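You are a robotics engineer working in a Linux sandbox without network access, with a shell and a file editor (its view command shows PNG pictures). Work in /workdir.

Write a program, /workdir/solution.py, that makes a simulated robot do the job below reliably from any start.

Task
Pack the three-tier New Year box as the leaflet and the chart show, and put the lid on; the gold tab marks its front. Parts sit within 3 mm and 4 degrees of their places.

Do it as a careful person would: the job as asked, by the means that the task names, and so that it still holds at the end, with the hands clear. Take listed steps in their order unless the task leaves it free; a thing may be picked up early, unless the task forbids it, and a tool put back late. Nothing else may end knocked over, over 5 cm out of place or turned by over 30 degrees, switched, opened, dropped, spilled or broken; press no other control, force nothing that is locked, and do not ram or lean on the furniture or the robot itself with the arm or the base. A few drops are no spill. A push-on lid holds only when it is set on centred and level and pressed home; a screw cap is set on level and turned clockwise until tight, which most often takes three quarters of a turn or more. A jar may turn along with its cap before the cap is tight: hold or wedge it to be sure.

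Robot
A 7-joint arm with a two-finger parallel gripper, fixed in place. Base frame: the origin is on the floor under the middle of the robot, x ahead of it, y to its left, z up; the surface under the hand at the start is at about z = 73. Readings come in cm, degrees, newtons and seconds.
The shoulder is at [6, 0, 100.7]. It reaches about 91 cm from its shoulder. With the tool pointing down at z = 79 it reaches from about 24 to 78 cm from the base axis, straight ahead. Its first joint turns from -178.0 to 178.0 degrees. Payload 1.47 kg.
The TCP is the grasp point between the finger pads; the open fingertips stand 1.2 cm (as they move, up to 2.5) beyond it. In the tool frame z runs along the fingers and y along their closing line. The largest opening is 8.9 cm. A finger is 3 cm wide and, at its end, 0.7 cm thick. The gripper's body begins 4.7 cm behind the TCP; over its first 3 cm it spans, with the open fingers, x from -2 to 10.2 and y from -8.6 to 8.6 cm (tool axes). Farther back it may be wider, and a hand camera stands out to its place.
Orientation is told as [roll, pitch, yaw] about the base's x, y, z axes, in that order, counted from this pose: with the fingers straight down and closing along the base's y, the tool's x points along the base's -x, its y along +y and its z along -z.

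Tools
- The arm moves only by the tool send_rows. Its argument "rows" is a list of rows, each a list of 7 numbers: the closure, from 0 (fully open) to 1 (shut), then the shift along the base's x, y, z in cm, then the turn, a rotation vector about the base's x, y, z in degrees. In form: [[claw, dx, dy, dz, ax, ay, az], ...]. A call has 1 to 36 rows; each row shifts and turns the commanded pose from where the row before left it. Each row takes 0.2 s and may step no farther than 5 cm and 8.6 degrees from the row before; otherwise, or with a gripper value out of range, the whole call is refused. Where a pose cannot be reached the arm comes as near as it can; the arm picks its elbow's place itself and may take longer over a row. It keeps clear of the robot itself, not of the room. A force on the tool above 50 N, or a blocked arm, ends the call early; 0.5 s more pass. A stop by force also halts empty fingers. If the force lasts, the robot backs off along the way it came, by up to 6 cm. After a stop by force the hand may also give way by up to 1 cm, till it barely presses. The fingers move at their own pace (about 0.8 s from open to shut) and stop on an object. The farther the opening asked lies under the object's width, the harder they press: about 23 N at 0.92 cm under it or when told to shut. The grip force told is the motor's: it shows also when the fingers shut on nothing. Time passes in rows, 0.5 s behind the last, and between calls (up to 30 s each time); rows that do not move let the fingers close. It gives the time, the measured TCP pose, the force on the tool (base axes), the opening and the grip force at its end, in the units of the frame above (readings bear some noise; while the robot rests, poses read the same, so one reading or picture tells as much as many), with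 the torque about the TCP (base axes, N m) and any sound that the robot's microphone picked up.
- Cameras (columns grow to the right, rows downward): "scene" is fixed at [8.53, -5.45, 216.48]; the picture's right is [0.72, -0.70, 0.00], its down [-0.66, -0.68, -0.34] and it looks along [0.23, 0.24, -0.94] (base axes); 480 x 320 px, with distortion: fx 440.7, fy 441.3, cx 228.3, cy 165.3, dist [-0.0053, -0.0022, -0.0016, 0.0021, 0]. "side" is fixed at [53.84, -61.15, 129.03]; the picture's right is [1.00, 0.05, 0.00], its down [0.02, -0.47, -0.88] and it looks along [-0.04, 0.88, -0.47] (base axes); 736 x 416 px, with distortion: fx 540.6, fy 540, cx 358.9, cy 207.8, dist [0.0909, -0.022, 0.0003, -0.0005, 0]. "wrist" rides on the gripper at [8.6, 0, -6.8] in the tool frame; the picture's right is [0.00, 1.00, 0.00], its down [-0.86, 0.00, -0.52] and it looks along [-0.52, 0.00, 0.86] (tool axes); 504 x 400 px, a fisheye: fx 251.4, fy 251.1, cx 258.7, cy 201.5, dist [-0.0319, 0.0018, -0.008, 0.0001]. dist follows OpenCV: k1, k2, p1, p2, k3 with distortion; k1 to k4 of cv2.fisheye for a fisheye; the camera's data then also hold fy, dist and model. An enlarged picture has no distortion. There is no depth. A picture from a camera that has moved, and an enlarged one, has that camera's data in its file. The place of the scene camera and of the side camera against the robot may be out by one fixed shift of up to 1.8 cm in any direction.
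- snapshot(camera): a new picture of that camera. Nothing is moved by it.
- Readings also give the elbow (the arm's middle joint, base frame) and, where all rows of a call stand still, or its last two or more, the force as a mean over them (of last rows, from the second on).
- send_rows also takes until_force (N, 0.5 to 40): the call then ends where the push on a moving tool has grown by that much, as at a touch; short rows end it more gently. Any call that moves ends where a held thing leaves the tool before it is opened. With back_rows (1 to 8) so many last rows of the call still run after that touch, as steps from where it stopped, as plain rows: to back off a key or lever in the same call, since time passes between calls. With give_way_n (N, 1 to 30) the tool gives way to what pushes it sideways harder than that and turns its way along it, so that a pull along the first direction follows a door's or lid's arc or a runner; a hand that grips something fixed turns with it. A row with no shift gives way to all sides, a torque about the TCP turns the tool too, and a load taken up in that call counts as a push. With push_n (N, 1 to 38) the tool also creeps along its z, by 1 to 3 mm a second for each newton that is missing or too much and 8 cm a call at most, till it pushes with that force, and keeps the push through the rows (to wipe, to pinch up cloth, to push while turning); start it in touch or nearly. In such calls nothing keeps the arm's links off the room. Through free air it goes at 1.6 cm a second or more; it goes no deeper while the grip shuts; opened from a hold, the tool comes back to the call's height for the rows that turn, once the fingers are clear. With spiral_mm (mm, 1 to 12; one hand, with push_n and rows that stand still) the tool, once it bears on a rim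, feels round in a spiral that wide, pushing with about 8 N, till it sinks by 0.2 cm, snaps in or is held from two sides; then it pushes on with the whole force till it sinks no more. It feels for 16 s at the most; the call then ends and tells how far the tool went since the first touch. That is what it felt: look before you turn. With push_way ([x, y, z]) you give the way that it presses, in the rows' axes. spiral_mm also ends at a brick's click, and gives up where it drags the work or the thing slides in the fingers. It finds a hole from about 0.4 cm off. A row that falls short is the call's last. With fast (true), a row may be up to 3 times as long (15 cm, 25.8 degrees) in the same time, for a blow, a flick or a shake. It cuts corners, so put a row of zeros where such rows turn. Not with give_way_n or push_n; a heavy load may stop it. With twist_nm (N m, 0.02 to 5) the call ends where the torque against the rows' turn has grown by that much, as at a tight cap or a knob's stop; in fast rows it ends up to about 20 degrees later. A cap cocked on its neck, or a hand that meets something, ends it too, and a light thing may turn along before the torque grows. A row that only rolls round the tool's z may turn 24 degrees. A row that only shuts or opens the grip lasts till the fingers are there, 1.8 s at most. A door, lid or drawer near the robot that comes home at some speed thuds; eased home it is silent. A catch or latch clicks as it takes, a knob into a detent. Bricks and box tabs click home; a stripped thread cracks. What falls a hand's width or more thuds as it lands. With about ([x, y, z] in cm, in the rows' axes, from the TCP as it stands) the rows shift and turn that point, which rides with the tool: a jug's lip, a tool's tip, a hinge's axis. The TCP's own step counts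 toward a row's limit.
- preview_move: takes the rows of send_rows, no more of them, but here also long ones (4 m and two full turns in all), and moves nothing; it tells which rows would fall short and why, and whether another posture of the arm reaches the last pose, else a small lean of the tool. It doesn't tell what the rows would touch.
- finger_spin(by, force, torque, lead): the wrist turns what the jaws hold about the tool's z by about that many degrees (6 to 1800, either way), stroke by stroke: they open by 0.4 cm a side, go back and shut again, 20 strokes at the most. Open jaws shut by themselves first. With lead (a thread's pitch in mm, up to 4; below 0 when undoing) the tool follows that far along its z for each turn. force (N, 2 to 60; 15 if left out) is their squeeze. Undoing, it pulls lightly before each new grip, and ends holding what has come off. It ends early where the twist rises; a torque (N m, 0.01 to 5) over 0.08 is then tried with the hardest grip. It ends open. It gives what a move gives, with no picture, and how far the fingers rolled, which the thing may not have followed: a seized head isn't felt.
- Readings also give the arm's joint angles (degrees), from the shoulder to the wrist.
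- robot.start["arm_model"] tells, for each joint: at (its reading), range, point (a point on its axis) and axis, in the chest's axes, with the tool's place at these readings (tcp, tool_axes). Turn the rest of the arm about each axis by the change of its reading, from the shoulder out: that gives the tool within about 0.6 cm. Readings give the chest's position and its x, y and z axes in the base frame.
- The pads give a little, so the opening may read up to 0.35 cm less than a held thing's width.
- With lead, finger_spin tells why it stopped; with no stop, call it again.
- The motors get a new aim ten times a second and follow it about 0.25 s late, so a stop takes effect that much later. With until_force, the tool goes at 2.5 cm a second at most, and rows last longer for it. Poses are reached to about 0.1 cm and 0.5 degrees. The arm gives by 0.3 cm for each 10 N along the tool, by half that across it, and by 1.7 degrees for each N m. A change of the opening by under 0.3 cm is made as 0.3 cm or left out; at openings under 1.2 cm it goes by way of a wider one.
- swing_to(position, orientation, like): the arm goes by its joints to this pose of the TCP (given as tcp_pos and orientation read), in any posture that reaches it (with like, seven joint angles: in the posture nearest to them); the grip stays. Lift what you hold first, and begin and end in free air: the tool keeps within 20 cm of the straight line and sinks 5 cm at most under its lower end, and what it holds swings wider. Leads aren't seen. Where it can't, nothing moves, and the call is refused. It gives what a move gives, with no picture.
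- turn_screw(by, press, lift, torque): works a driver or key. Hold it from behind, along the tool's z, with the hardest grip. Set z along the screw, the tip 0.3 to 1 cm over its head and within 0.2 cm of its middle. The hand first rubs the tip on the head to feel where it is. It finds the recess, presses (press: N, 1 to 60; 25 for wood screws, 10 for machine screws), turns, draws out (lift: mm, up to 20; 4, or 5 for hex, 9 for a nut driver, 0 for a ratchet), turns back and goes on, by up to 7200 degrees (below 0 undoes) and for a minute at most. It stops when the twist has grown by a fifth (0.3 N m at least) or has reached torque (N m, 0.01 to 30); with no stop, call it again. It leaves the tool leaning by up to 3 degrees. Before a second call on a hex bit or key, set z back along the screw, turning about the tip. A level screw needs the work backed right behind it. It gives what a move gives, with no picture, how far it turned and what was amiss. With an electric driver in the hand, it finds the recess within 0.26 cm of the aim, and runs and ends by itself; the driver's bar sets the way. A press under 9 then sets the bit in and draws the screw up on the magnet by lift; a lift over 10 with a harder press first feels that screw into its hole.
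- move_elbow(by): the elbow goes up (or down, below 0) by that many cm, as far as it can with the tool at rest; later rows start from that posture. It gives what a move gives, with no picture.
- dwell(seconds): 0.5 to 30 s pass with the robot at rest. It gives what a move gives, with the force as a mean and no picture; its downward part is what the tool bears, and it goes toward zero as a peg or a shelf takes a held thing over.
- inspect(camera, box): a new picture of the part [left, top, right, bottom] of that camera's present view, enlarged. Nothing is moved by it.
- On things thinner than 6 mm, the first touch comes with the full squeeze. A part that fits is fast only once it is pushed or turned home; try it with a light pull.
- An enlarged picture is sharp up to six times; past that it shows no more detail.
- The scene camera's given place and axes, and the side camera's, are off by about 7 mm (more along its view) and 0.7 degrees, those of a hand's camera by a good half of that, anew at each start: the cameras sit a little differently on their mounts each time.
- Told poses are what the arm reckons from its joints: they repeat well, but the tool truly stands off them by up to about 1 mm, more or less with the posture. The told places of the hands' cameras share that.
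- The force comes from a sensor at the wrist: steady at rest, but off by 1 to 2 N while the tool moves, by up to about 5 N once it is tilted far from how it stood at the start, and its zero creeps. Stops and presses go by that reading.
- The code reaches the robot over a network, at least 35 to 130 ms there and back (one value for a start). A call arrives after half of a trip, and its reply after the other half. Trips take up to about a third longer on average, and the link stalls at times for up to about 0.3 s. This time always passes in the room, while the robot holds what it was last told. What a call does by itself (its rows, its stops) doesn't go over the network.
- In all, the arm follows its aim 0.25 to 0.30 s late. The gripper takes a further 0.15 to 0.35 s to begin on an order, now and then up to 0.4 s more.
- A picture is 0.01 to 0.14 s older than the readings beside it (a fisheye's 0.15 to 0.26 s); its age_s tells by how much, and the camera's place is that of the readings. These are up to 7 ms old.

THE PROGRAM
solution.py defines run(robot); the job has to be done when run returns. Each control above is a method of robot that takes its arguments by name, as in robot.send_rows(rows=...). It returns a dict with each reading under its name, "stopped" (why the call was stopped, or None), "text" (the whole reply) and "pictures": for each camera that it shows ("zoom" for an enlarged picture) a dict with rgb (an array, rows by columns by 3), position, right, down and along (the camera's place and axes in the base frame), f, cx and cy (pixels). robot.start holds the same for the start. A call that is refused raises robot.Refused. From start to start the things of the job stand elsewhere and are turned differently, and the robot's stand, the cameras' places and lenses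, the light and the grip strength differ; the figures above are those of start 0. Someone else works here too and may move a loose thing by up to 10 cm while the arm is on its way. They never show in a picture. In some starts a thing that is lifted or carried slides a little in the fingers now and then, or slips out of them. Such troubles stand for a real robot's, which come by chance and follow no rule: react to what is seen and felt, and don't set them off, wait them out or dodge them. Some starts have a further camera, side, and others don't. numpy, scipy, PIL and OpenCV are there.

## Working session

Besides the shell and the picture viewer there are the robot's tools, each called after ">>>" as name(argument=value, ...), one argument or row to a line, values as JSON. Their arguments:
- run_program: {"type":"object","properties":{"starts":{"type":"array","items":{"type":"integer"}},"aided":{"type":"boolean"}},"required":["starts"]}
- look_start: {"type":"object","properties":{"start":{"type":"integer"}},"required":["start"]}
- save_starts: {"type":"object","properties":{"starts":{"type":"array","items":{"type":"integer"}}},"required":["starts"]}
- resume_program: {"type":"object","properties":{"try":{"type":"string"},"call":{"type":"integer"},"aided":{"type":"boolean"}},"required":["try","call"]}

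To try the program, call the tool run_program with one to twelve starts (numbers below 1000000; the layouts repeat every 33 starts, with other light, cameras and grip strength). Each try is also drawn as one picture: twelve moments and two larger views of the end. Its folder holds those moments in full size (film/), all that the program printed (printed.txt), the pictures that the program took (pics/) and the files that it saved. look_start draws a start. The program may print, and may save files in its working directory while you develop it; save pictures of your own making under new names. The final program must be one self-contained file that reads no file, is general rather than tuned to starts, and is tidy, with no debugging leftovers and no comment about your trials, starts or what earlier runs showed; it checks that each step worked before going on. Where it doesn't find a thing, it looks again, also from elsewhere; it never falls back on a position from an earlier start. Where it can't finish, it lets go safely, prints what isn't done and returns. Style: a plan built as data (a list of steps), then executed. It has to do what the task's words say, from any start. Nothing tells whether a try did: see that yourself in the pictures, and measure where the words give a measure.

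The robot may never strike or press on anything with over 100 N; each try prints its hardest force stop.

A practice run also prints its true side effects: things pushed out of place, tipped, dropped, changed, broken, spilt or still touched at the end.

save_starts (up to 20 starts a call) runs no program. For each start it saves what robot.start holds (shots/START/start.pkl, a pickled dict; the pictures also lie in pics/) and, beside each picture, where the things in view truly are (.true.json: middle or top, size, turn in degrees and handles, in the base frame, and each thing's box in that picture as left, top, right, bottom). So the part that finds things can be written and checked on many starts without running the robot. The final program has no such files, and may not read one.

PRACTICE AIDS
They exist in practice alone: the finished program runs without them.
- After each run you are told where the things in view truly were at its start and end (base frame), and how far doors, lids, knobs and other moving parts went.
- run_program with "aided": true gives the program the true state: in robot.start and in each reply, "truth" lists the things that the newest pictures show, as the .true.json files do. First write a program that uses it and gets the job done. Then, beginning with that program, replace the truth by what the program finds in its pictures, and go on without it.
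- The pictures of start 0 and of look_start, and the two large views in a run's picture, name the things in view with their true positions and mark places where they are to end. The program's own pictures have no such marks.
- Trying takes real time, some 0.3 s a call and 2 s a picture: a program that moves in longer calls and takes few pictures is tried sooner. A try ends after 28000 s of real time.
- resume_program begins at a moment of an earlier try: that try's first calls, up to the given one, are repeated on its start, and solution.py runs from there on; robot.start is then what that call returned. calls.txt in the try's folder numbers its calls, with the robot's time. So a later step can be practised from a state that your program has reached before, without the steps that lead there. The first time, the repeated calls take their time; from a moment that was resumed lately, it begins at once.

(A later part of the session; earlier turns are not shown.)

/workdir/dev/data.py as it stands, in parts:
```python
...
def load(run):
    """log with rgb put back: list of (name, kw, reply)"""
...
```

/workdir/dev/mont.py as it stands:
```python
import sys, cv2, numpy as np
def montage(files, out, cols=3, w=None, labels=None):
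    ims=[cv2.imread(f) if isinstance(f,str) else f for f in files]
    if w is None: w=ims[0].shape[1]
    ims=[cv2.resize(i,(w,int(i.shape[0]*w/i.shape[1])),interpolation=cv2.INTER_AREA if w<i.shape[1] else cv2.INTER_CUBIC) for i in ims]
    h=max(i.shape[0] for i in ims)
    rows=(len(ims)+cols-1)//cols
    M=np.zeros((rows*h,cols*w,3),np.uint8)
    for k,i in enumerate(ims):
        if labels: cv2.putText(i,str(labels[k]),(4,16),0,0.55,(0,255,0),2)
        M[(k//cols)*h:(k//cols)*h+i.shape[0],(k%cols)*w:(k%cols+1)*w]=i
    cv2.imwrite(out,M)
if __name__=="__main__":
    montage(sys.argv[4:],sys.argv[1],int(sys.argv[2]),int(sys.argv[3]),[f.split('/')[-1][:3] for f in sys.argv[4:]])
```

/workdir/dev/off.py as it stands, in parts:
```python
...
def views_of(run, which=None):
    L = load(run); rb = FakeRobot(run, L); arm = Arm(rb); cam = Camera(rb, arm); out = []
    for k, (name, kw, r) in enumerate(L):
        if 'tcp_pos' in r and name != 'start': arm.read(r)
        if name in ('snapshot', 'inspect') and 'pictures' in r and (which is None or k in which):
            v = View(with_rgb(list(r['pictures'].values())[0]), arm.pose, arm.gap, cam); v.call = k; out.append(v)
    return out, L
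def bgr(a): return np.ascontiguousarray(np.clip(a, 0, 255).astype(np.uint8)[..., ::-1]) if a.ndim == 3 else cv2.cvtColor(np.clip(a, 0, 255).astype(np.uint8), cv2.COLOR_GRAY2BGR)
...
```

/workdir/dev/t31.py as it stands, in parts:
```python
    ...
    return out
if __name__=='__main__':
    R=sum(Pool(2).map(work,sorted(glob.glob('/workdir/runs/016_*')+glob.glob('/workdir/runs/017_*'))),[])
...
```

```bash
cd /workdir && cat src/80_packer.py src/90_plan.py dev/harness.py dev/debug.py dev/collect.py dev/inject.py dev/build.sh dev/ed.py
```

```text
# ---------------------------------------------------------------- packing

FULL_HEIGHT = BottomTier.level + 2 * Tier.seat


class Packer:
    """Carries out the steps of the plan."""

    def __init__(self, robot):
        self.scene = Scene()
        self.hand = Hand(robot, self.scene)
        self.finder = Finder(self.hand)
        self.source = None

    def find_parts(self):
        self.hand.square_up()
        self.finder.find_box()
        rack = Rack("rack")
        parts = [Tier("middle tier"), Tier("top tier"), Lid("lid"), rack, Tray("prawn tray")] + [Cup(food) for food in Cup.foods]
        self.scene.parts.update({part.name: part for part in parts})
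        self.finder.find(parts)
        self.scene.parts.update({part.name: part for part in rack.dividers()})
        self.scene.spread = [part.hull() for part in parts]
        self.scene.place_papers(yaw_of(rack.pose) + 90)

    def clear_round_box(self):
        """Brings out what would be out of the hand's reach beside the grown box."""
        for part in self.scene.others(None):
            if part.rough_grips and part not in self.scene.packed and not self.handy(part, part.pose):
                self.keep_trying(part, self.make_handy)

    def pack(self, name, x=0.0, y=0.0, yaw=0.0):
        part = self.scene.parts[name]
        places = [frame((x, y, part.seat), yaw=yaw + extra) for extra in range(0, 360, max(part.period, 90))]
        self.keep_trying(part, self.put_in, places)
        self.scene.packed.append(part)

    def keep_trying(self, part, action, *details):
        for attempt in range(8):
            try:
                return action(part, *details)
            except Trouble as trouble:
                print(f"{part.name}: {trouble}")
                self.recover(part, trouble)
        raise Trouble(f"too many goes at the {part.name}")

    def recover(self, part, trouble):
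        """Frees the hand after a trouble, and finds the part again if it is lost."""
        self.free_hand()
        if isinstance(trouble, NotThere):
            old = part.position
            self.finder.find([part], old)
            if apart(part.position, old) < 1.0:
                part.sure *= 0.75

    def free_hand(self):
        hand = self.hand
        if hand.held:
            self.set_down(self.source)
        else:
            hand.let_go(hand.arm.gap + 0.6, self.scene.height() + 1.0)

    def handy(self, part, pose):
        """Whether a part at a pose stands level and can be gripped for packing, even once the box has grown."""
        return tilt_of(pose) < part.aslant and bool(self.scene.ways_to_grip(part, part.grips, self.scene.obstacles(part, FULL_HEIGHT), pose))

    def examine(self, part):
        """Measures a small part's height and lean from two sides."""
        obstacles = self.scene.obstacles(part)
        ways = self.scene.ways_to_grip(part, part.grips, obstacles) or self.scene.ways_to_grip(part, part.rough_grips, obstacles)
        if not ways:
            raise NotThere(f"there is no room to grip the {part.name}")
        _, grip, stance = ways[0]
        heading = heading_and_lean(stance @ grip.hand)[0]
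        sides = [within_reach(hand_at(part.position + UP * up, heading + yaw), 0.9) for up in (12, 17, 22) for yaw in (90, -90)]
        side = min(sides, key=lambda hand: self.scene.cost(hand, grip.opening, obstacles) + 0.3 * hand[2, 3])
        self.hand.arm.set_opening(grip.opening)
        views = [self.hand.look(hand, part.hull(1.5)) for hand in (side, within_reach(shifted(stance @ grip.hand, UP * 7)))]
        pose, support = part.measure(views)
        if support < 0.8 * part.sure:
            raise NotThere(f"the {part.name} is not where it was")
        part.pose = pose if tilt_of(pose) > part.aslant else frame(pose[:3, 3], yaw=yaw_of(pose))

    def take(self, part, grip, stance):
        part.pose = self.source = stance
        self.hand.take(part, grip)

    def set_down(self, pose):
        """Stands the held part at a place on the table or on the board."""
        hand, part = self.hand, self.hand.held
        goal = hand.holding(pose)
        hand.travel(within_reach(shifted(goal, UP * 4.5)))
        if not hand.settle(goal, 0.7 if isinstance(part, Divider) else 2.2):
            hand.lower(goal, 0.2, 3.0)
        hand.let_go(part.width + 1.2, part.hull()[:, 2].max() + 1.0)
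        if isinstance(part, Divider):
            part.pose = pose

    def make_handy(self, part):
        """Brings a part that is far off, aslant or hemmed in to a spare place."""
        self.examine(part)
        if self.handy(part, part.pose):
            return
        obstacles = self.scene.obstacles(part)
        ways = self.scene.ways_to_grip(part, part.rough_grips, obstacles)
        if not ways:
            raise Trouble(f"there is no room to grip the {part.name}")
        _, grip, stance = ways[0]
        options = [(30 * busy + cost, pose) for busy, place in self.finder.spare_places(part) if self.handy(part, place)
                   for cost, _, pose in self.scene.ways_to_grip(part, [grip], obstacles, place)[:1]]
        if not options:
            raise Trouble(f"there is no spare place for the {part.name}")
        self.take(part, grip, stance)
        self.set_down(min(options, key=lambda option: option[0])[1])

    def put_in(self, part, places):
        """Takes a part to its place in the top tier; places holds the poses there that are as good as each other."""
        scene, tier = self.scene, self.scene.top_tier
        if part.rough_grips:
            self.examine(part)
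            if tilt_of(part.pose) > part.aslant or not scene.ways_to_grip(part, part.grips, scene.obstacles(part)):
                self.make_handy(part)
                self.examine(part)
        options = []
        for cost, grip, stance in scene.ways_to_grip(part, part.grips, scene.obstacles(part))[:12]:
            hands = [(tier.pose @ place @ part.slant @ grip.hand, place) for place in places]
            options += [(cost + scene.cost(hand, part.parting, np.zeros((0, 3))), grip, stance, place) for hand, place in hands]
        cost, grip, stance, place = min(options, key=lambda option: option[0], default=(math.inf,) * 4)
        if cost == math.inf:
            raise Trouble(f"there is no way to grip the {part.name}")
        self.take(part, grip, stance)
        self.insert(part, place)
        self.verify(part, place)

    def goal(self, place):
        """The hand pose in which the held part is at its place."""
        return self.hand.holding(self.scene.top_tier.pose @ place @ self.hand.held.slant)

    def hovering(self, place):
        goal = self.goal(place)
        return shifted(goal, UP * (self.scene.top_tier.position[2] + 1.2 - self.hand.body(goal)[:, 2].min()))

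    def see_box(self, view):
        """Measures the top tier anew. Tells whether it is about where it was."""
        tier = self.scene.top_tier
        level = BottomTier.level + Tier.seat * (sum(isinstance(part, Tier) for part in self.scene.packed) - 1)
        pose, support = fit(tier, [view], frame((*tier.position[:2], level), yaw=yaw_of(tier.pose)), (0.4, 0.4, 0, 0, 0, 2))
        if support > 0.5:
            self.scene.move_box(pose)
        return support > 0.5

    def aim(self, part, place):
        """Hovers over the box and measures it and the held part in one picture. Tells whether the box was there."""
        view = self.hand.look(backed(self.hovering(place), part.aside))
        if part.play:
            self.hand.see_held(view)
        return self.see_box(view.without(part.hull(0.15)))

    def seek_box(self):
        """Finds the box again after it has been shifted, looking past what the hand holds."""
        tier, hand, views = self.scene.top_tier, self.hand, []
        for roll in (-70, 70, 0):
            heading = azimuth(tier.position) - roll
            view = hand.look(within_reach(hand_at(tier.position + UP * 16, heading)))
            views.append(view.without(hand.held.hull(0.3)) if hand.held else view)
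        guess = tier.matched(views, tier.pose, 12, range(-42, 43, 3))[1]
        pose, support = fit(tier, views, guess, (0.6, 0.6, 0, 0, 0, 4))
        if support < 0.5:
            raise Trouble("the box is not where it was")
        self.scene.move_box(pose)

    def lead_in(self, divider, place):
        """A divider fits so closely that one end goes in first and feels for the wall. Tells whether it got past the rim."""
        hand = self.hand

        def tipped(x, up=4.15, pitch=7):
            return self.goal(place @ divider.tipped(x, up, pitch))

        hand.slide(tipped(-0.35, 6.1), 1.0)
        if not hand.feel(tipped(-0.35), 0.2) or hand.feel(tipped(0.45), 0.04):
            return False
        hand.in_hand = hand.in_hand @ frame((self.ahead(hand.pose, tipped(0.0), place), 0, 0))
        return hand.feel(tipped(0.04, pitch=0), 0.15)

    def ahead(self, hand, other, place):
        """How far one hand pose lies behind another, along the x axis of a place."""
        return (other[:3, 3] - hand[:3, 3]) @ (self.scene.top_tier.pose @ place)[:3, 0]

    def insert(self, part, place):
        hand = self.hand
        for attempt in range(4):
            if not self.aim(part, place):
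                self.seek_box()
                continue
            led_in = self.lead_in(part, place) if isinstance(part, Divider) else hand.follow(hand.arm.line(self.hovering(place), 1.0))
            if led_in and hand.settle(self.goal(place), part.leeway, 6):
                break
            hand.slide(raised(hand.pose, self.hovering(place)[2, 3]), 0.5)
        else:
            raise Trouble(f"the {part.name} does not go in")
        if part.press:
            hand.lower(shifted(hand.pose, -UP * 0.8), 0.1, part.press)
        hand.let_go(part.parting, max(self.scene.top_tier.position[2], part.hull()[:, 2].max()) + 1.0)

    def verify(self, part, place):
        """Checks by eye that a part sits at its place."""
        hand, tier = self.hand, self.scene.top_tier
        part.pose = tier.pose @ place
        heading = heading_and_lean(hand.pose)[0]
        height = max(tier.position[2], part.position[2]) + 9
        view = hand.look(within_reach(hand_at((*(part.position - 3 * toward(heading))[:2], height), heading)))
        if not part.aside:
            self.see_box(view)
            part.pose = tier.pose @ place
            view = hand.camera.close(part.hull(1.2))
        pose, support = part.refine(view)
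        off = np.linalg.inv(tier.pose @ place) @ pose
        print(f"{part.name}: off {np.round(off[:3, 3], 2)} turn {np.round(turn_of(off[:3, :3]), 1)} support {support:.2f}")
        part.pose = turned(pose, -yaw_of(place)) if isinstance(part, Tier) else pose
        if support < part.sure or (np.abs(off[:3, 3]) > part.tolerance).any():
            print("   FLAW")
# ---------------------------------------------------------------- the plan

# Places are in the box as seen from the gold tab: x to the right, y to the back.
LEFT, RIGHT, FRONT, BACK = -3.73, 3.73, -3.73, 3.73
DIAGONAL = 45

PLAN = [
    ("find the parts", Packer.find_parts, ()),
    ("bottom tier: divider from left to right", Packer.pack, ("first lower divider", 0, 0, 0)),
    ("bottom tier: divider from front to back", Packer.pack, ("first crossing divider", 0, 0, 90)),
    ("bottom tier: taro", Packer.pack, ("taro", LEFT, BACK, DIAGONAL)),
    ("bottom tier: carrot", Packer.pack, ("carrot", RIGHT, BACK, DIAGONAL)),
    ("bottom tier: lotus root", Packer.pack, ("lotus root", LEFT, FRONT, DIAGONAL)),
    ("bottom tier: kelp roll", Packer.pack, ("kelp roll", RIGHT, FRONT, DIAGONAL)),
    ("make room round the box", Packer.clear_round_box, ()),
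    ("middle tier on", Packer.pack, ("middle tier",)),
    ("middle tier: divider from left to right", Packer.pack, ("second lower divider", 0, 0, 0)),
    ("middle tier: divider from front to back", Packer.pack, ("second crossing divider", 0, 0, 90)),
    ("middle tier: black beans", Packer.pack, ("black bean", LEFT, BACK, DIAGONAL)),
    ("middle tier: chestnuts", Packer.pack, ("chestnut", RIGHT, BACK, DIAGONAL)),
    ("middle tier: green beans", Packer.pack, ("green bean", LEFT, FRONT, DIAGONAL)),
    ("middle tier: salmon roe", Packer.pack, ("salmon roe", RIGHT, FRONT, DIAGONAL)),
    ("top tier on", Packer.pack, ("top tier",)),
    ("top tier: divider from left to right", Packer.pack, ("third lower divider", 0, 0, 0)),
    ("top tier: short divider in the front half", Packer.pack, ("short divider", 0, -3.2, -90)),
    ("top tier: prawns", Packer.pack, ("prawn tray", 0, BACK, 0)),
    ("top tier: fish cake", Packer.pack, ("fish cake", LEFT, FRONT, DIAGONAL)),
    ("top tier: egg roll", Packer.pack, ("egg roll", RIGHT, FRONT, DIAGONAL)),
    ("lid on", Packer.pack, ("lid",)),
]


def run(robot):
    packer = Packer(robot)
    for index, (title, action, details) in enumerate(PLAN):
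        try:
            action(packer, *details)
        except Trouble as trouble:
            print(f"Stopped: {trouble}. Not done: " + "; ".join(title for title, _, _ in PLAN[index:]))
            break
        print("done:", title)
    packer.free_hand()


# ======================= development harness =======================
import pickle as _pickle, time as _time, traceback as _tb
class _Rec:
    def __init__(s, robot):
        s._r = robot; s.Refused = robot.Refused; s.start = robot.start; s.log = []; s._add("start", {}, robot.start)
    def _add(s, name, kw, r):
        r = dict(r); r["pictures"] = {k: {a: b for a, b in v.items() if a != "rgb"} for k, v in (r.get("pictures") or {}).items()}
        s.log.append((name, kw, r))
    def __getattr__(s, name):
        f = getattr(s._r, name)
        def call(**kw):
            try: r = f(**kw)
            except s.Refused as e:
                s.log.append((name, kw, {"refused": str(e)})); print(f"   [{len(s.log)-1}] {name} REFUSED {e}"); raise
            s._add(name, kw, r)
            if r.get("stopped") and "as was asked" not in r["stopped"]: print(f"   [{len(s.log)-1}] {name} stopped: {r['stopped']} at {r.get('tcp_pos')} F {r.get('contact_force')} M {r.get('moment')}")
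            for k in r:
                if 'sound' in k or 'heard' in k: print(f"   [{len(s.log)-1}] {k}: {r[k]}")
            return r
        return call
_run = run
_REC = None
def run(robot):
    global _REC
    _REC = rec = _Rec(robot); t = _time.time()
    try: _run(rec)
    except BaseException:
        _tb.print_exc(); raise
    finally:
        _pickle.dump(rec.log, open("log.pkl", "wb")); print("real time %.0f s, cpu %.0f s, %d calls" % (_time.time() - t, _time.process_time(), len(rec.log)))
        print("\n" * 2500)
# ---- development prints
np.set_printoptions(precision=2, suppress=True, linewidth=200)
_fit0 = fit
_DBG = []
def _call(): return len(_REC.log) - 1 if _REC else -1
def _wrap(cls, name):
    f = cls.__dict__[name]
    def g(self, *a, **k):
        old = self.pose.copy(); pose, sup = r = f(self, *a, **k); d = np.linalg.inv(old) @ pose
        print(f"   [{_call()}] {name} {type(self).__name__} {self.name}: at {pose[:3,3]} yaw {yaw_of(pose):.1f} tilt {tilt_of(pose):.1f} d {d[:3,3]} sup {sup:.2f}")
        _REC.log[-1][2].setdefault("dbg", []).append((name, type(self).__name__, self.name, old, pose, sup))
        return r
    setattr(cls, name, g)
for _c in (Part, Rack, Cup, Tray):
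    for _n in ("measure", "refine"):
        if _n in _c.__dict__: _wrap(_c, _n)
def fit(part, views, guess, freedom, *a):
    pose, sup = _fit0(part, views, guess, freedom, *a)
    import sys as _s; who = _s._getframe(1).f_code.co_name
    if who in ("see_held", "see_box"):
        d = np.linalg.inv(guess) @ pose
        print(f"   [{_call()}] {who} {part.name}: at {pose[:3,3]} yaw {yaw_of(pose):.2f} d {d[:3,3]} {turn_of(d[:3,:3])} sup {sup:.2f}")
        _REC.log[-1][2].setdefault("dbg", []).append((who, type(part).__name__, part.name, guess, pose, sup))
    return pose, sup
_cal0 = calibrate
def calibrate(camera, part, views):
    s = _cal0(camera, part, views); print(f"   [{_call()}] calibrate {s:.2f} {camera.error} {part.position} {yaw_of(part.pose):.1f}")
    _REC.log[-1][2]["camera_error"] = camera.error.copy(); return s
_lower0 = Hand.lower
def _lower(self, goal, pace, force):
    r = _lower0(self, goal, pace, force); d = np.linalg.inv(goal) @ self.pose
    print(f"   [{_call()}] lower f{force}: {r:.2f} over; side {d[:2,3]} {turn_of(d[:3,:3])} F {_REC.log[-1][2]['contact_force']} roll {polar(goal)[3]:.0f} {'STOP' if self.arm.stopped else ''}")
    return r
Hand.lower = _lower
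_unl0 = Cup.unlikeness
def _unl(self, view):
    u = _unl0(self, view); print("      ", [(k, round(v, 2)) for k, v in sorted(u.items(), key=lambda e: e[1])[:2]]); return u
Cup.unlikeness = _unl
_feel0 = Hand.feel
def _feel(self, goal, pace):
    r = _feel0(self, goal, pace); d = np.linalg.inv(goal) @ self.pose
    if not r or pace < 0.1: print(f"   [{_call()}] feel {pace}: {'free' if r else 'STOP'} {d[:3,3]} {turn_of(d[:3,:3])} F {_REC.log[-1][2]['contact_force']}")
    return r
Hand.feel = _feel
# ---- drop pictures (practice only)
_recover0 = Packer.recover
class _Skip(Exception): pass
def _recover(self, part, trouble):
    if not isinstance(trouble, Dropped): return _recover0(self, part, trouble)
    at = part.pose.copy(); self.free_hand()
    _REC.log[-1][2]["drop"] = dict(name=part.name, kind=type(part).__name__, pose=at, source=self.source, parts={p.name: (type(p).__name__, p.pose.copy()) for p in self.scene.others(part)}, packed=[p.name for p in self.scene.packed])
    back = (self.source[:3, 3] - at[:3, 3]) * (1, 1, 0); mid = at[:3, 3] + back * min(1, 4 / np.linalg.norm(back))
    self.finder.views_round(mid)
    key = "divider" if isinstance(part, Divider) else "lacquer tier" if isinstance(part, Tier) else part.name.split()[0]
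    t = [x for x in _REC.log[-1][2].get("truth") or [] if key in x["name"] and apart(x["centre"], mid) < 16]
    print(f"   [{_call()}] DROP {part.name} hand at {at[:3, 3]} yaw {yaw_of(at):.0f} ->", [(x["centre"], x["yaw"], x["tilt"]) for x in t])
    if isinstance(part, (Tier, Lid)):
        part.pose = frame(mid); self.finder.find([part], mid); return
    part.pose = None; raise _Skip
Packer.recover = _recover
_pack0 = Packer.pack
def _pack(self, name, *a):
    if self.scene.parts[name].pose is None: return
    try: _pack0(self, name, *a)
    except _Skip: pass
    except Trouble as e:
        print("GAVE UP", name, e); self.free_hand()
        if name.endswith("tier"): raise
_clear0 = Packer.clear_round_box
def _clear(self):
    try: _clear0(self)
    except _Skip: pass
PLAN = [(t, _pack if a is Packer.pack else _clear if a is _clear0 else a, d) for t, a, d in PLAN]
# ---- fault injection (practice only)
import random as _random
_RATE = {"Cup": 0.45, "Divider": 0.45, "Tier": 0.0, "Lid": 1.0, "Tray": 1.0}
_rng = None
_seen = {}
def _kind(part): return "Divider" if isinstance(part, Divider) else type(part).__name__
_travel0, _go0 = Hand.travel, Hand.go
_in_travel = [False]
def _travel(self, goal):
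    _in_travel[0] = True
    try: return _travel0(self, goal)
    finally: _in_travel[0] = False
def _go(self, poses):
    global _rng
    if _rng is None: _rng = _random.Random(int(1000 * abs(self.robot.start["tcp_pos"][0] + 7 * self.robot.start["tcp_pos"][1])) + int(self.robot.start["pictures"]["wrist"]["rgb"].sum()))
    part = self.held
    if part and _in_travel[0] and len(poses) > 5 and not _seen.get(part.name):
        _seen[part.name] = 1
        if _rng.random() < _RATE[_kind(part)]:
            cut = _rng.randrange(1, len(poses)); rows = []; last = self.arm.aim
            for k, pose in enumerate(poses[:cut + 5]):
                step = np.r_[pose[:3, 3] - last[:3, 3], turn_of(pose[:3, :3] @ last[:3, :3].T)]
                n = max(1, math.ceil(np.linalg.norm(step[:3]) / 4.9), math.ceil(np.linalg.norm(step[3:]) / 8.5))
                claw = self.arm.claw if k < cut else max(0.0, 1 - (part.width + 1.0) / WIDEST)
                rows += [[claw] + [float(v) for v in step / n]] * n; last = pose
            if len(rows) > 34: self.arm.read(self.robot.send_rows(rows=rows[:-34])); rows = rows[-34:]
            rows += [[claw] + [0.0] * 6] * 2
            self.arm.read(self.robot.send_rows(rows=rows)); self.arm.claw = claw
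            part.pose = self.pose @ self.in_hand; self.held = None
            print(f"   [{_call()}] INJECT {part.name} at {cut}/{len(poses)} {(poses[cut] @ self.in_hand)[:3, 3]}")
            _REC.log[-1][2]["injected"] = part.name
            raise Dropped(f"the {part.name} slipped out of the fingers")
    return _go0(self, poses)
Hand.travel, Hand.go = _travel, _go
#!/bin/bash
# usage: build.sh [extra files]; always appends the harness
cd /workdir; (for f in src/*.py "$@"; do cat $f; echo; echo; done; cat dev/harness.py) > solution.py; python3 -m py_compile solution.py
def sub(f, a, b):
    f='/workdir/src/'+f
    s=open(f).read(); assert s.count(a)>=1, (f,a); open(f,'w').write(s.replace(a,b,1))
```

```bash
cd /workdir && ls runs | tail -30 && cat dev/data.py dev/off.py dev/show.py dev/trace.py dev/taps.py && grep -h "feel" runs/018*/printed.txt | awk '{print $3,$4}' | sort | uniq -c
```

```text
016_start13
016_start14
016_start17
016_start2
016_start20
016_start22
016_start4
016_start5
016_start7
016_start8
017_start0
017_start34
017_start36
017_start39
017_start4
017_start42
017_start44
017_start45
017_start48
017_start49
017_start5
017_start7
018_start35
018_start37
018_start41
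018_start43
018_start47
018_start50
018_start53
018_start55
import glob, pickle, cv2, numpy as np, json, os
def load(run):
    """log with rgb put back: list of (name, kw, reply)"""
    L = pickle.load(open(f'{run}/log.pkl', 'rb'))
    files = sorted(f for f in glob.glob(f'{run}/pics/*.png') if not os.path.basename(f).startswith('000_'))
    k = 0
    for name, kw, r in L:
        if name in ('snapshot', 'inspect') and 'pictures' in r:
            for p in r['pictures'].values():
                p['file'] = files[k]; k += 1
    return L
def with_rgb(p):
    p = dict(p); p['rgb'] = cv2.imread(p['file'])[..., ::-1].copy(); return p
def survey_run(s): return glob.glob(f'/workdir/runs/01[12]_start{s}')[0]
def things(L):
    out = {}
    for name, kw, r in L:
        t = r.get('truth')
        if not t: continue
        for x in (t if isinstance(t, list) else t.get('things', [])):
            out[(x['name'], tuple(np.round(x['centre'], 0)))] = x
    return list(out.values())
"""offline helpers: exec the sources, build Views from logs"""
import sys, glob, types
sys.path.insert(0, '/workdir/dev')
from data import *
from mont import montage
for f in sorted(glob.glob('/workdir/src/*.py')): exec(compile(open(f).read(), f, 'exec'))
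class FakeRobot:
    def __init__(s, run, L):
        s.start = dict(L[0][2]); s.start['pictures'] = {k: dict(v, rgb=cv2.imread(f'{run}/pics/000_{k}.png')[..., ::-1].copy()) for k, v in s.start['pictures'].items()}
def views_of(run, which=None):
    L = load(run); rb = FakeRobot(run, L); arm = Arm(rb); cam = Camera(rb, arm); out = []
    for k, (name, kw, r) in enumerate(L):
        if 'tcp_pos' in r and name != 'start': arm.read(r)
        if name in ('snapshot', 'inspect') and 'pictures' in r and (which is None or k in which):
            v = View(with_rgb(list(r['pictures'].values())[0]), arm.pose, arm.gap, cam); v.call = k; out.append(v)
    return out, L
def bgr(a): return np.ascontiguousarray(np.clip(a, 0, 255).astype(np.uint8)[..., ::-1]) if a.ndim == 3 else cv2.cvtColor(np.clip(a, 0, 255).astype(np.uint8), cv2.COLOR_GRAY2BGR)
def tagged(s, batch='014'):
    """views of a collection run, with the camera calibrated"""
    run=f'/workdir/runs/{batch}_start{s}'; V,L=views_of(run); cam=V[0].camera
    for v in V: v.tag=L[v.call][2].get('tag'); v.truth=L[v.call][2].get('truth') or []
    C=[v for v in V if v.tag=='calib']; C=C[1:] if s==10 else C
    t=[x for x in C[-1].truth if 'footed' in x['name']][0]
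    bot=Tier('b',frame(np.r_[t['centre'][:2],80]-toward(t['yaw']-90)*0.4,yaw=t['yaw']))
    f=f'{run}/calib.pkl'
    if os.path.exists(f): cam.error,bot.pose=pickle.load(open(f,'rb'))
    else: calibrate(cam,bot,C); pickle.dump((cam.error,bot.pose),open(f,'wb'))
    return V,L,bot
S12=[0,2,4,5,7,8,10,13,14,17,20,22]
import sys; from data import *; from mont import montage
run=glob.glob(f'/workdir/runs/{sys.argv[1]}*')[0]; L=load(run); cols=int(sys.argv[2]); w=int(sys.argv[3])
ks=[]
for a in sys.argv[4:]:
    if '-' in a: lo,hi=map(int,a.split('-')); ks+=list(range(lo,min(hi+1,len(L))))
    else: ks.append(int(a))
ks=[k for k in ks if L[k][0] in('snapshot','inspect')]
montage([list(L[k][2]['pictures'].values())[0]['file'] for k in ks],'/workdir/view/m.png',cols,w,ks)
import sys; from data import *
run=glob.glob(f'/workdir/runs/{sys.argv[1]}')[0]; L=load(run); key=sys.argv[4] if len(sys.argv)>4 else None
for k in range(int(sys.argv[2]),min(len(L),int(sys.argv[3])+1)):
    n,kw,r=L[k]; t=[(x['centre'],x['yaw'],x['tilt']) for x in r.get('truth') or [] if key and key in x['name']]
    if 'tcp_pos' in r: print(k,n,len(kw.get('rows',[])),'t',r['time'],r['tcp_pos'],r['orientation'],'gap',r['finger_gap'],'F',r['contact_force'],'M',r['moment'],'g',r['grasp_force'],(r['stopped'] or '')[8:48],t or '')
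    else: print(k,n,t)
import sys,re,glob
for run in sorted(glob.glob(f'/workdir/runs/{sys.argv[1]}*')):
    print('==',run.split('/')[-1])
    cur=[];out=[]
    for l in open(run+'/printed.txt'):
        m=re.search(r'\[(\d+)\] lower f([\d.]+): (\S+) over',l)
        if m and m[2]=='3.0': cur.append(m[3])
        m=re.search(r'see_held .*? d \[(.*?)\] \[(.*?)\]',l)
        if m: cur.append('|'+','.join(m[1].split())+'|')
        m=re.match(r'(.*?): (off .*|the .*|there .*)',l)
        if m:
            n=sum(not c.startswith('|') for c in cur)
            if (len(sys.argv)>2 and sys.argv[2] in m[1]) or (len(sys.argv)==2 and n>1): print('  ',m[1][:24].ljust(24),' '.join(cur)[:150],'->',m[2][:60])
            cur=[]
     37 0.04: STOP
     18 0.15: STOP
```

```bash
cd /workdir && for r in runs/018*; do echo == $r; grep -E "feel|does not go in|blocked|fell short" $r/printed.txt | cut -c1-150 | head -24; done | head -150
```

```text
== runs/018_start35
   [85] feel 0.04: STOP [-0.49 -0.09 -0.02] [-0.15 -0.19 -0.1 ] F [0.6, -1.0, 0.2]
top tier: the top tier does not go in
== runs/018_start37
   [150] send_rows stopped: stopped in row 6: the arm was blocked (arm near the robot's body); the commanded pose is now the measured one at [46.09, -
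GAVE UP carrot the arm stopped in row 6: the arm was blocked (arm near the robot's body); the commanded pose is now the measured one
Stopped: the arm fell short of its goal. Not done: make room round the box; middle tier on; middle tier: divider from left to right; middle tier: divi
    raise Trouble("the arm fell short of its goal")
<run_path>.Trouble: the arm fell short of its goal
    raise Trouble("the arm fell short of its goal")
<run_path>.Trouble: the arm fell short of its goal
== runs/018_start41
   [91] feel 0.04: STOP [-0.49 -0.04  0.09] [ 0.29  0.14 -0.09] F [-0.5, 1.5, 0.1]
   [264] feel 0.04: STOP [-0.42 -0.03  0.05] [-0.16 -0.11  0.24] F [-0.8, 0.9, 0.2]
top tier: the top tier does not go in
   [473] feel 0.04: STOP [ 0.29 -0.07  0.1 ] [ 0.02  0.2  -0.02] F [-0.7, 0.1, 0.3]
   [492] feel 0.04: STOP [ 0.57 -0.    0.09] [0.11 0.4  0.07] F [1.0, 1.0, -0.2]
   [493] feel 0.15: STOP [-0.38  0.07 -0.17] [0.19 5.   0.15] F [-0.3, 0.6, 0.5]
   [499] feel 0.04: STOP [0.47 0.05 0.  ] [-0.18 -0.4  -0.04] F [0.3, 0.9, -0.4]
   [500] feel 0.15: STOP [-0.43  0.03 -0.25] [0.1  4.9  0.03] F [-0.1, 0.7, -0.1]
   [506] feel 0.04: STOP [ 0.45 -0.04  0.11] [-0.07 -0.1  -0.14] F [0.6, 1.1, -0.1]
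   [507] feel 0.15: STOP [-0.3  -0.04 -0.1 ] [0.1  3.3  0.04] F [0.6, 1.6, 0.2]
short divider: the short divider does not go in
   [537] feel 0.04: STOP [ 0.44 -0.09 -0.01] [-0.08  0.    0.04] F [0.0, 0.6, -0.3]
   [556] feel 0.04: STOP [ 0.43 -0.01  0.25] [-0.08  0.    0.03] F [-0.2, 0.5, -0.5]
   [557] feel 0.15: STOP [-0.38 -0.01 -0.17] [-0.01  4.4   0.12] F [-0.3, 0.3, -0.3]
   [563] feel 0.04: STOP [ 0.44 -0.05 -0.  ] [-0.07 -0.2  -0.05] F [0.4, 0.6, -0.6]
   [564] feel 0.15: STOP [-0.42 -0.05 -0.26] [-0.1   5.    0.05] F [0.9, 1.2, 0.3]
   [570] feel 0.04: STOP [0.46 0.01 0.07] [-0.07  0.   -0.05] F [-0.2, 0.5, -0.2]
   [571] feel 0.15: STOP [-0.41  0.01 -0.23] [ 0.    5.2  -0.06] F [1.8, 1.6, -1.3]
short divider: the short divider does not go in
   [591] feel 0.04: STOP [0.48 0.02 0.11] [0.03 0.   0.02] F [-0.2, 0.5, -0.4]
   [592] feel 0.15: STOP [-0.32  0.01 -0.1 ] [0.3  4.   0.12] F [-0.6, 0.3, -0.1]
   [598] feel 0.04: STOP [ 0.46 -0.03  0.01] [-0.17 -0.5  -0.01] F [-0.1, 0.0, -0.4]
   [617] feel 0.04: STOP [ 0.38 -0.01  0.04] [-0.01  0.2   0.28] F [0.4, 1.0, -0.7]
   [618] feel 0.15: STOP [-0.09 -0.02 -0.05] [ 0.    1.2  -0.12] F [0.4, 1.5, -0.4]
== runs/018_start43
   [85] feel 0.04: STOP [-0.43 -0.    0.05] [ 0.17 -0.19 -0.08] F [1.1, -0.7, -0.6]
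   [103] feel 0.04: STOP [-0.5  -0.03  0.05] [ 0.09 -0.09  0.24] F [0.2, -0.4, -0.3]
   [249] feel 0.04: STOP [-0.25 -0.05 -0.02] [-0.11 -0.2   0.16] F [1.1, -0.8, 0.0]
   [250] feel 0.15: STOP [ 0.28 -0.05 -0.53] [ 0.21 -3.4   0.16] F [2.4, -1.8, -0.9]
   [256] feel 0.04: STOP [-0.56  0.02  0.04] [ 0.12  0.4  -0.34] F [1.0, -0.9, 0.0]
   [465] feel 0.04: STOP [ 0.26 -0.05  0.05] [ 0.32 -0.   -0.09] F [0.9, 0.7, 0.1]
== runs/018_start47
   [103] feel 0.04: STOP [-0.46 -0.07  0.05] [ 0.18 -0.08 -0.25] F [-0.5, 0.3, -0.2]
kelp roll: the kelp roll does not go in
kelp roll: the kelp roll does not go in
kelp roll: the kelp roll does not go in
kelp roll: the kelp roll does not go in
kelp roll: the kelp roll does not go in
kelp roll: the kelp roll does not go in
kelp roll: the kelp roll does not go in
kelp roll: the kelp roll does not go in
middle tier: the middle tier does not go in
middle tier: the middle tier does not go in
== runs/018_start50
   [85] feel 0.04: STOP [-0.42  0.09  0.07] [0.13 0.01 0.05] F [-0.1, -1.1, -0.2]
   [86] feel 0.15: STOP [ 0.   -0.02 -0.18] [-0.   -0.99 -0.15] F [0.1, -0.1, -0.3]
   [92] feel 0.04: STOP [-0.44  0.09  0.03] [-0.08  0.12  0.02] F [0.3, -1.1, 0.0]
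   [110] feel 0.04: STOP [-0.46  0.07  0.08] [0.01 0.02 0.09] F [-0.3, 0.1, -0.2]
black bean: the black bean does not go in
black bean: the black bean does not go in
black bean: the black bean does not go in
black bean: the black bean does not go in
black bean: the black bean does not go in
black bean: the black bean does not go in
black bean: the black bean does not go in
   [933] feel 0.04: STOP [-0.34  0.07  0.1 ] [-0.08  0.23 -0.06] F [0.4, -1.8, -0.6]
== runs/018_start53
   [87] feel 0.04: STOP [-0.45  0.    0.02] [0.12 0.01 0.14] F [0.0, -0.7, 0.2]
   [88] feel 0.15: STOP [ 0.21 -0.04 -0.53] [-0.11 -3.69 -0.15] F [-0.5, -0.6, -0.5]
   [94] feel 0.04: STOP [-0.48  0.09  0.02] [-0.18 -0.09  0.15] F [0.4, 0.5, -0.4]
   [273] feel 0.04: STOP [-0.4   0.09  0.17] [-0.01 -0.19 -0.03] F [-0.3, 0.1, -0.6]
   [274] feel 0.15: STOP [ 0.43  0.01 -0.79] [-0.3  -5.29 -0.06] F [-0.6, 0.3, -0.2]
   [280] feel 0.04: STOP [-0.48  0.09 -0.04] [0.19 0.21 0.01] F [-0.3, 0.1, -0.8]
   [281] feel 0.15: STOP [ 0.51  0.1  -1.14] [ 0.31 -5.59  0.1 ] F [-1.0, 0.2, -0.3]
   [287] feel 0.04: STOP [-0.47 -0.14  0.02] [0.01 0.32 0.16] F [-0.5, 0.2, -0.8]
   [288] feel 0.15: STOP [ 0.34 -0.04 -0.71] [-0.3  -3.78 -0.16] F [-1.0, 0.2, -0.4]
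   [294] feel 0.04: STOP [-0.49  0.08  0.1 ] [ 0.08  0.42 -0.11] F [-0.2, 0.3, -1.0]
   [295] feel 0.15: STOP [ 0.39  0.06 -0.72] [-0.   -4.28 -0.13] F [-0.3, 0.4, -0.7]
second crossing divider: the second crossing divider does not go in
   [311] feel 0.04: STOP [-0.37  0.09  0.09] [ 0.01 -0.11  0.1 ] F [-0.5, 0.3, -0.7]
   [312] feel 0.15: STOP [ 0.54  0.11 -1.01] [ 0.21 -6.21  0.13] F [-1.8, 0.5, 0.0]
   [318] feel 0.04: STOP [-0.35  0.07  0.13] [-0.21  0.59  0.04] F [-0.8, -0.2, -0.7]
== runs/018_start55
   [85] feel 0.04: STOP [-0.47  0.02  0.08] [ 0.07  0.01 -0.05] F [0.6, -0.2, -0.4]
kelp roll: the kelp roll does not go in
kelp roll: the kelp roll does not go in
kelp roll: the kelp roll does not go in
kelp roll: the kelp roll does not go in
kelp roll: the kelp roll does not go in
chestnut: the chestnut does not go in
chestnut: the chestnut does not go in
chestnut: the chestnut does not go in
chestnut: the chestnut does not go in
chestnut: the chestnut does not go in
chestnut: the chestnut does not go in
chestnut: the chestnut does not go in
chestnut: the chestnut does not go in
green bean: the arm fell short of its goal
salmon roe: the salmon roe does not go in
salmon roe: the salmon roe does not go in
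salmon roe: the salmon roe does not go in
salmon roe: the salmon roe does not go in
salmon roe: the salmon roe does not go in
   [1878] feel 0.04: STOP [0.03 0.01 0.  ] [-0.02 -0.2   0.09] F [0.6, 1.7, -0.7]
lid: the lid does not go in
lid: the lid does not go in
lid: the lid does not go in
```

```bash
cd /workdir && cat > dev/slips.py <<'E'
import sys,glob; from data import *
for run in sorted(sum((glob.glob(f'/workdir/runs/{b}*') for b in sys.argv[1:]),[])):
    try: L=pickle.load(open(f'{run}/log.pkl','rb'))
    except Exception: continue
    for k,(n,kw,r) in enumerate(L):
        s=r.get('stopped') or ''
        if 'left' in s or 'slip' in s or 'leaves' in s or 'lost' in s:
            j=k
            while j>0 and not (L[j][0]=='send_rows' and len(L[j][1]['rows'])==1 and L[j][2].get('grasp_force',0)>5): j-=1
            g=L[j][2]
            print(run.split('/')[-1],k,'calls since grip',k-j,'gap',g['finger_gap'],'dt %.1f'%(r['time']-g['time']),'moved',np.round(np.subtract(r['tcp_pos'],g['tcp_pos']),1),s[:22],'of',len(kw['rows']))
E
cd dev && python3 slips.py 015 016 017 018; ls /workdir/runs | cut -c1-3 | uniq -c | tail -8
```

```text
016_start14 204 calls since grip 2 gap 4.52 dt 3.8 moved [1.2 9.9 8.5] stopped in row 6: the  of 15
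016_start14 403 calls since grip 2 gap 0.41 dt 6.8 moved [ 18.  -29.9  18.9] stopped in row 21: the of 27
016_start4 406 calls since grip 2 gap 0.39 dt 6.7 moved [ 15.3 -35.4  11.3] stopped in row 21: the of 21
017_start34 351 calls since grip 1 gap 4.6 dt 1.5 moved [-0.   0.1  3.9] stopped in row 6: the  of 7
017_start39 372 calls since grip 1 gap 4.55 dt 1.4 moved [-0.   0.   3.4] stopped in row 5: the  of 7
017_start4 185 calls since grip 2 gap 4.53 dt 4.0 moved [ 9.  10.7  9.5] stopped in row 8: the  of 19
017_start45 476 calls since grip 1 gap 4.6 dt 1.7 moved [-0.   0.   4.5] stopped in row 7: the  of 7
017_start48 195 calls since grip 2 gap 0.47 dt 3.6 moved [ 2.8 -5.4  9.5] stopped in row 6: the  of 13
017_start49 118 calls since grip 1 gap 4.6 dt 1.4 moved [-0.   0.   3.3] stopped in row 5: the  of 7
018_start35 517 calls since grip 66 gap 0.48 dt 94.1 moved [  3.1 -10.5  15. ] stopped in row 6: the  of 16
018_start47 998 calls since grip 20 gap 0.48 dt 27.5 moved [ 15.4 -17.7  11.8] stopped in row 6: the  of 12
018_start53 411 calls since grip 2 gap 4.55 dt 4.5 moved [-3.2 13.  13.8] stopped in row 10: the of 13
018_start53 453 calls since grip 1 gap 0.38 dt 1.5 moved [-0.  -0.1  3.6] stopped in row 5: the  of 7
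018_start53 527 calls since grip 1 gap 2.27 dt 1.7 moved [-0.   0.   4.5] stopped in row 7: the  of 7
018_start55 1789 calls since grip 1 gap 4.61 dt 2.1 moved [-0.   0.   4.5] stopped in row 7: the  of 7
018_start55 2407 calls since grip 1 gap 2.27 dt 1.8 moved [-0.   0.   4.5] stopped in row 7: the  of 7
     12 011
     11 012
      2 013
     12 014
      2 015
     12 016
     12 017
      8 018
```

```bash
cd /workdir && grep -H "DROP" runs/018*/printed.txt | sed 's/runs\/018_start//; s/\/printed.txt://' | cut -c1-210
```

```text
35   [107] DROP first crossing divider hand at [26.08 49.06 86.1 ] yaw 89 -> [([11.7, 61.0, 75.6], -48.0, 9), ([9.7, 58.9, 75.6], -48.0, 0), ([15.5, 61.0, 76.2], -147.0, 93)]
35   [284] DROP second lower divider hand at [40.92 43.14 91.48] yaw 112 -> [([44.6, 39.9, 76.9], -45.0, 0), ([37.4, 54.5, 77.5], 47.0, 90)]
35   [447] DROP salmon roe hand at [44.75 34.72 89.05] yaw 0 -> []
37   [89] DROP first lower divider hand at [54.21 13.33 86.09] yaw 93 -> [([51.1, 22.7, 73.2], -95.0, 90)]
37   [103] DROP first crossing divider hand at [49.64 22.17 86.09] yaw 42 -> [([51.1, 22.7, 73.2], -95.0, 90), ([46.1, 29.7, 77.6], -162.0, 99)]
37   [122] DROP taro hand at [ 60.84 -10.9   85.23] yaw 8 -> [([61.8, -22.3, 75.8], -20.0, 0)]
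37   [171] DROP lotus root hand at [51.54  9.28 86.98] yaw 47 -> [([51.6, 7.4, 77.4], -12.0, 90)]
41   [113] DROP first crossing divider hand at [44.05 33.9  86.03] yaw 47 -> [([46.7, 32.5, 76.9], 131.0, 0), ([34.7, 41.9, 77.8], -103.0, 78)]
41   [169] DROP carrot hand at [51.92 32.03 83.81] yaw -4 -> [([57.0, 27.2, 75.6], 144.0, 150)]
41   [188] DROP lotus root hand at [41.39 32.84 83.93] yaw 86 -> [([31.8, 28.7, 75.3], 129.0, 90)]
41   [240] DROP fish cake hand at [64.7  19.62 85.16] yaw 28 -> []
41   [286] DROP second crossing divider hand at [41.34 35.11 91.25] yaw 53 -> [([46.7, 32.5, 76.9], 131.0, 0), ([46.8, 32.4, 82.1], 131.0, 0), ([34.7, 43.0, 77.5], -99.0, 79), ([35.3, 29.8, 74.1], 131.0, 59)]
41   [462] DROP third lower divider hand at [35.12 40.64 96.51] yaw 12 -> [([30.9, 43.6, 74.8], -146.0, 0), ([35.3, 29.8, 74.1], 131.0, 59)]
41   [697] DROP prawn tray hand at [46.54  1.86 96.34] yaw -42 -> []
41   [716] DROP egg roll hand at [39.   22.71 95.52] yaw 5 -> []
41   [730] DROP lid hand at [44.06 30.15 92.72] yaw 41 -> [([40.6, 36.7, 92.0], 42.0, 0)]
43   [169] DROP lotus root hand at [37.15 37.98 83.82] yaw 90 -> [([36.8, 37.7, 76.9], -172.0, 0)]
43   [225] DROP black bean hand at [62.24 23.67 85.96] yaw 25 -> [([61.9, 9.5, 75.8], -74.0, 180)]
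43   [426] DROP salmon roe hand at [42.23 32.77 89.12] yaw -0 -> []
43   [454] DROP third lower divider hand at [26.69 48.26 96.63] yaw 138 -> [([22.3, 53.7, 74.1], -39.0, 90)]
43   [491] DROP prawn tray hand at [65.2  15.6  94.32] yaw -27 -> []
43   [510] DROP fish cake hand at [36.86 38.05 94.24] yaw 90 -> []
43   [531] DROP egg roll hand at [56.05  7.25 95.47] yaw -1 -> []
43   [547] DROP lid hand at [22.92 73.96 92.22] yaw 39 -> [([23.3, 74.7, 74.6], -51.0, 0)]
47   [93] DROP first lower divider hand at [49.45 18.62 86.07] yaw 10 -> [([46.6, 29.0, 73.2], -171.0, 90)]
47   [170] DROP lotus root hand at [48.5  -0.5  83.86] yaw 43 -> [([51.2, -8.6, 77.2], -14.0, 136)]
47   [1006] DROP middle tier hand at [46.64 -1.86 91.62] yaw 30 -> [([47.7, -2.9, 82.9], -76.0, 0)]
50   [137] DROP taro hand at [55.31 -0.39 85.17] yaw 22 -> [([49.4, -8.1, 75.8], 110.0, 0)]
50   [156] DROP carrot hand at [ 61.01 -24.6   85.1 ] yaw -31 -> [([58.8, -34.4, 75.8], -20.0, 0)]
50   [232] DROP prawn tray hand at [ 51.03 -24.22  85.33] yaw -72 -> []
50   [262] DROP second lower divider hand at [54.16 35.8  91.5 ] yaw 98 -> [([52.2, 46.2, 75.6], -82.0, 0), ([49.0, 48.0, 75.6], -82.0, 0), ([43.1, 47.2, 75.6], -82.0, 180), ([40.1, 47.0, 75.6], -82.0, 180)]
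50   [276] DROP second crossing divider hand at [59.8   5.35 90.1 ] yaw 0 -> [([59.7, 5.3, 76.9], -89.0, 0), ([59.7, 5.3, 76.9], -179.0, 180), ([60.8, 4.5, 84.6], 178.0, 158)]
50   [853] DROP chestnut hand at [52.84  3.47 90.36] yaw 52 -> [([43.3, 5.2, 74.8], -45.0, 0)]
50   [958] DROP short divider hand at [51.09 20.11 96.55] yaw 153 -> [([47.8, 27.9, 74.8], -43.0, 180)]
50   [976] DROP fish cake hand at [67.1   2.47 95.56] yaw -8 -> []
50   [1025] DROP lid hand at [58.62 12.47 94.06] yaw 3 -> [([61.1, 21.6, 75.2], -176.0, 5)]
53   [118] DROP first crossing divider hand at [49.85 -2.49 86.06] yaw 19 -> [([50.2, -10.9, 76.9], 92.0, 0), ([54.3, 9.1, 76.6], -107.0, 65)]
53   [138] DROP taro hand at [ 42.11 -24.71  81.18] yaw -75 -> [([42.1, -24.8, 75.8], 163.0, 0)]
53   [235] DROP prawn tray hand at [ 38.35 -41.98  85.04] yaw -64 -> []
53   [263] DROP second lower divider hand at [49.87 15.43 91.59] yaw 29 -> [([46.8, 17.6, 73.2], -151.0, 90), ([41.9, 28.1, 75.6], -90.0, 0), ([54.3, 9.1, 76.6], -107.0, 65), ([35.9, 28.1, 75.6], -90.0, 180)]
53   [419] DROP salmon roe hand at [ 47.39 -17.66  90.35] yaw -41 -> []
53   [447] DROP third lower divider hand at [49.48 16.12 96.7 ] yaw 28 -> [([46.8, 17.6, 73.2], -151.0, 90), ([45.1, 17.0, 73.6], -169.0, 90)]
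53   [461] DROP short divider hand at [32.87 28.26 81.23] yaw 90 -> [([32.9, 28.3, 75.6], -90.0, 180)]
53   [485] DROP fish cake hand at [ 58.41 -38.22  95.68] yaw -30 -> []
53   [504] DROP egg roll hand at [ 46.67 -14.6   94.3 ] yaw -43 -> []
53   [518] DROP lid hand at [48.24 -6.27 94.37] yaw 4 -> [([47.9, 4.8, 75.3], -178.0, 5)]
53   [535] DROP lid hand at [47.79  4.76 79.21] yaw 2 -> [([47.9, 4.7, 75.3], -178.0, 5)]
55   [107] DROP first crossing divider hand at [35.01 37.15 86.04] yaw 56 -> [([39.5, 33.9, 76.9], -46.0, 0), ([32.6, 41.6, 73.9], -138.0, 69)]
55   [142] DROP taro hand at [54.8  22.22 80.11] yaw 30 -> [([54.9, 21.5, 75.8], 52.0, 0)]
55   [180] DROP lotus root hand at [34.3  33.89 83.82] yaw 89 -> [([40.0, 29.7, 76.9], 137.0, 0)]
55   [709] DROP second lower divider hand at [17.93 49.55 91.48] yaw 134 -> [([10.3, 55.7, 76.6], -44.0, 0), ([6.9, 53.8, 75.6], -48.0, 0), ([2.4, 49.8, 75.6], -48.0, 180), ([0.1, 48.0, 75.6], -48.0, 180)]
55   [723] DROP second crossing divider hand at [39.61 33.85 90.09] yaw 44 -> [([39.6, 33.9, 76.9], -46.0, 0), ([32.6, 41.6, 73.9], -137.0, 69), ([40.1, 33.4, 84.8], -138.0, 176)]
55   [1395] DROP green bean hand at [41.26 30.33 90.32] yaw 68 -> []
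55   [1797] DROP salmon roe hand at [56.87 30.16 81.08] yaw 15 -> []
55   [1865] DROP third lower divider hand at [ 7.03 53.75 93.5 ] yaw 132 -> [([10.3, 55.7, 76.6], -44.0, 0), ([7.1, 53.9, 75.6], -48.0, 9), ([0.1, 48.0, 75.6], -48.0, 180)]
55   [1906] DROP prawn tray hand at [48.94 -0.76 90.74] yaw -66 -> []
55   [1925] DROP fish cake hand at [53.76  9.25 95.63] yaw 28 -> []
55   [1960] DROP lid hand at [32.35 40.28 93.99] yaw 50 -> [([25.5, 47.3, 74.8], -52.0, 2)]
55   [2415] DROP lid hand at [25.39 47.49 78.98] yaw 39 -> [([25.5, 47.4, 74.8], -50.0, 2)]
```

```bash
cd /workdir/dev && cat > drops.py <<'E'
from off import *
def drops(batch='018'):
    out=[]
    for run in sorted(glob.glob(f'/workdir/runs/{batch}*')):
        L=pickle.load(open(f'{run}/log.pkl','rb'))
        ks=[k for k,e in enumerate(L) if 'drop' in e[2]]
        want={}
        for k in ks: want[k]=[j for j in range(k+1,min(k+14,len(L))) if L[j][0]=='inspect'][:3]
        V,L=views_of(run,set(sum(want.values(),[]))); V={v.call:v for v in V}
        err=[e[2]['camera_error'] for e in L if 'camera_error' in e[2]][-1]
        for k in ks:
            vs=[V[j] for j in want[k]]
            if len(vs)<3: continue
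            vs[0].camera.error=err
            out.append(dict(L[k][2]['drop'],run=run.split('_start')[1],call=k,views=vs,truth=L[want[k][-1]][2].get('truth') or []))
    return out
if __name__=='__main__':
    D=drops(); print(len(D)); 
    import collections; print(collections.Counter(d['kind'] for d in D))
    sel=[d for d in D if 'Divider' in d['kind']]
    def sheet(sel,name,cols=6,w=300):
        ims=[]
        for d in sel:
            v=d['views'][1]; im=cv2.resize(bgr(v.rgb),(w,w),interpolation=cv2.INTER_AREA); cv2.putText(im,f"{d['run']}:{d['call']}",(4,14),0,0.5,(255,0,0),1); ims.append(im)
        while len(ims)%cols: ims.append(ims[0]*0)
        cv2.imwrite(name,np.vstack([np.hstack(ims[i:i+cols]) for i in range(0,len(ims),cols)]))
    print(sel[0]['views'][0].rgb.shape)
    sheet(sel,'/workdir/view/m.png',5,340); sheet([d for d in D if 'Divider' not in d['kind']],'/workdir/view/m2.png',7,260)
E
python3 drops.py
```

```text
60
Counter({'Cup': 27, 'Divider': 10, 'CrossDivider': 8, 'Lid': 7, 'Tray': 5, 'ShortDivider': 2, 'Tier': 1})
(504, 504, 3)
```

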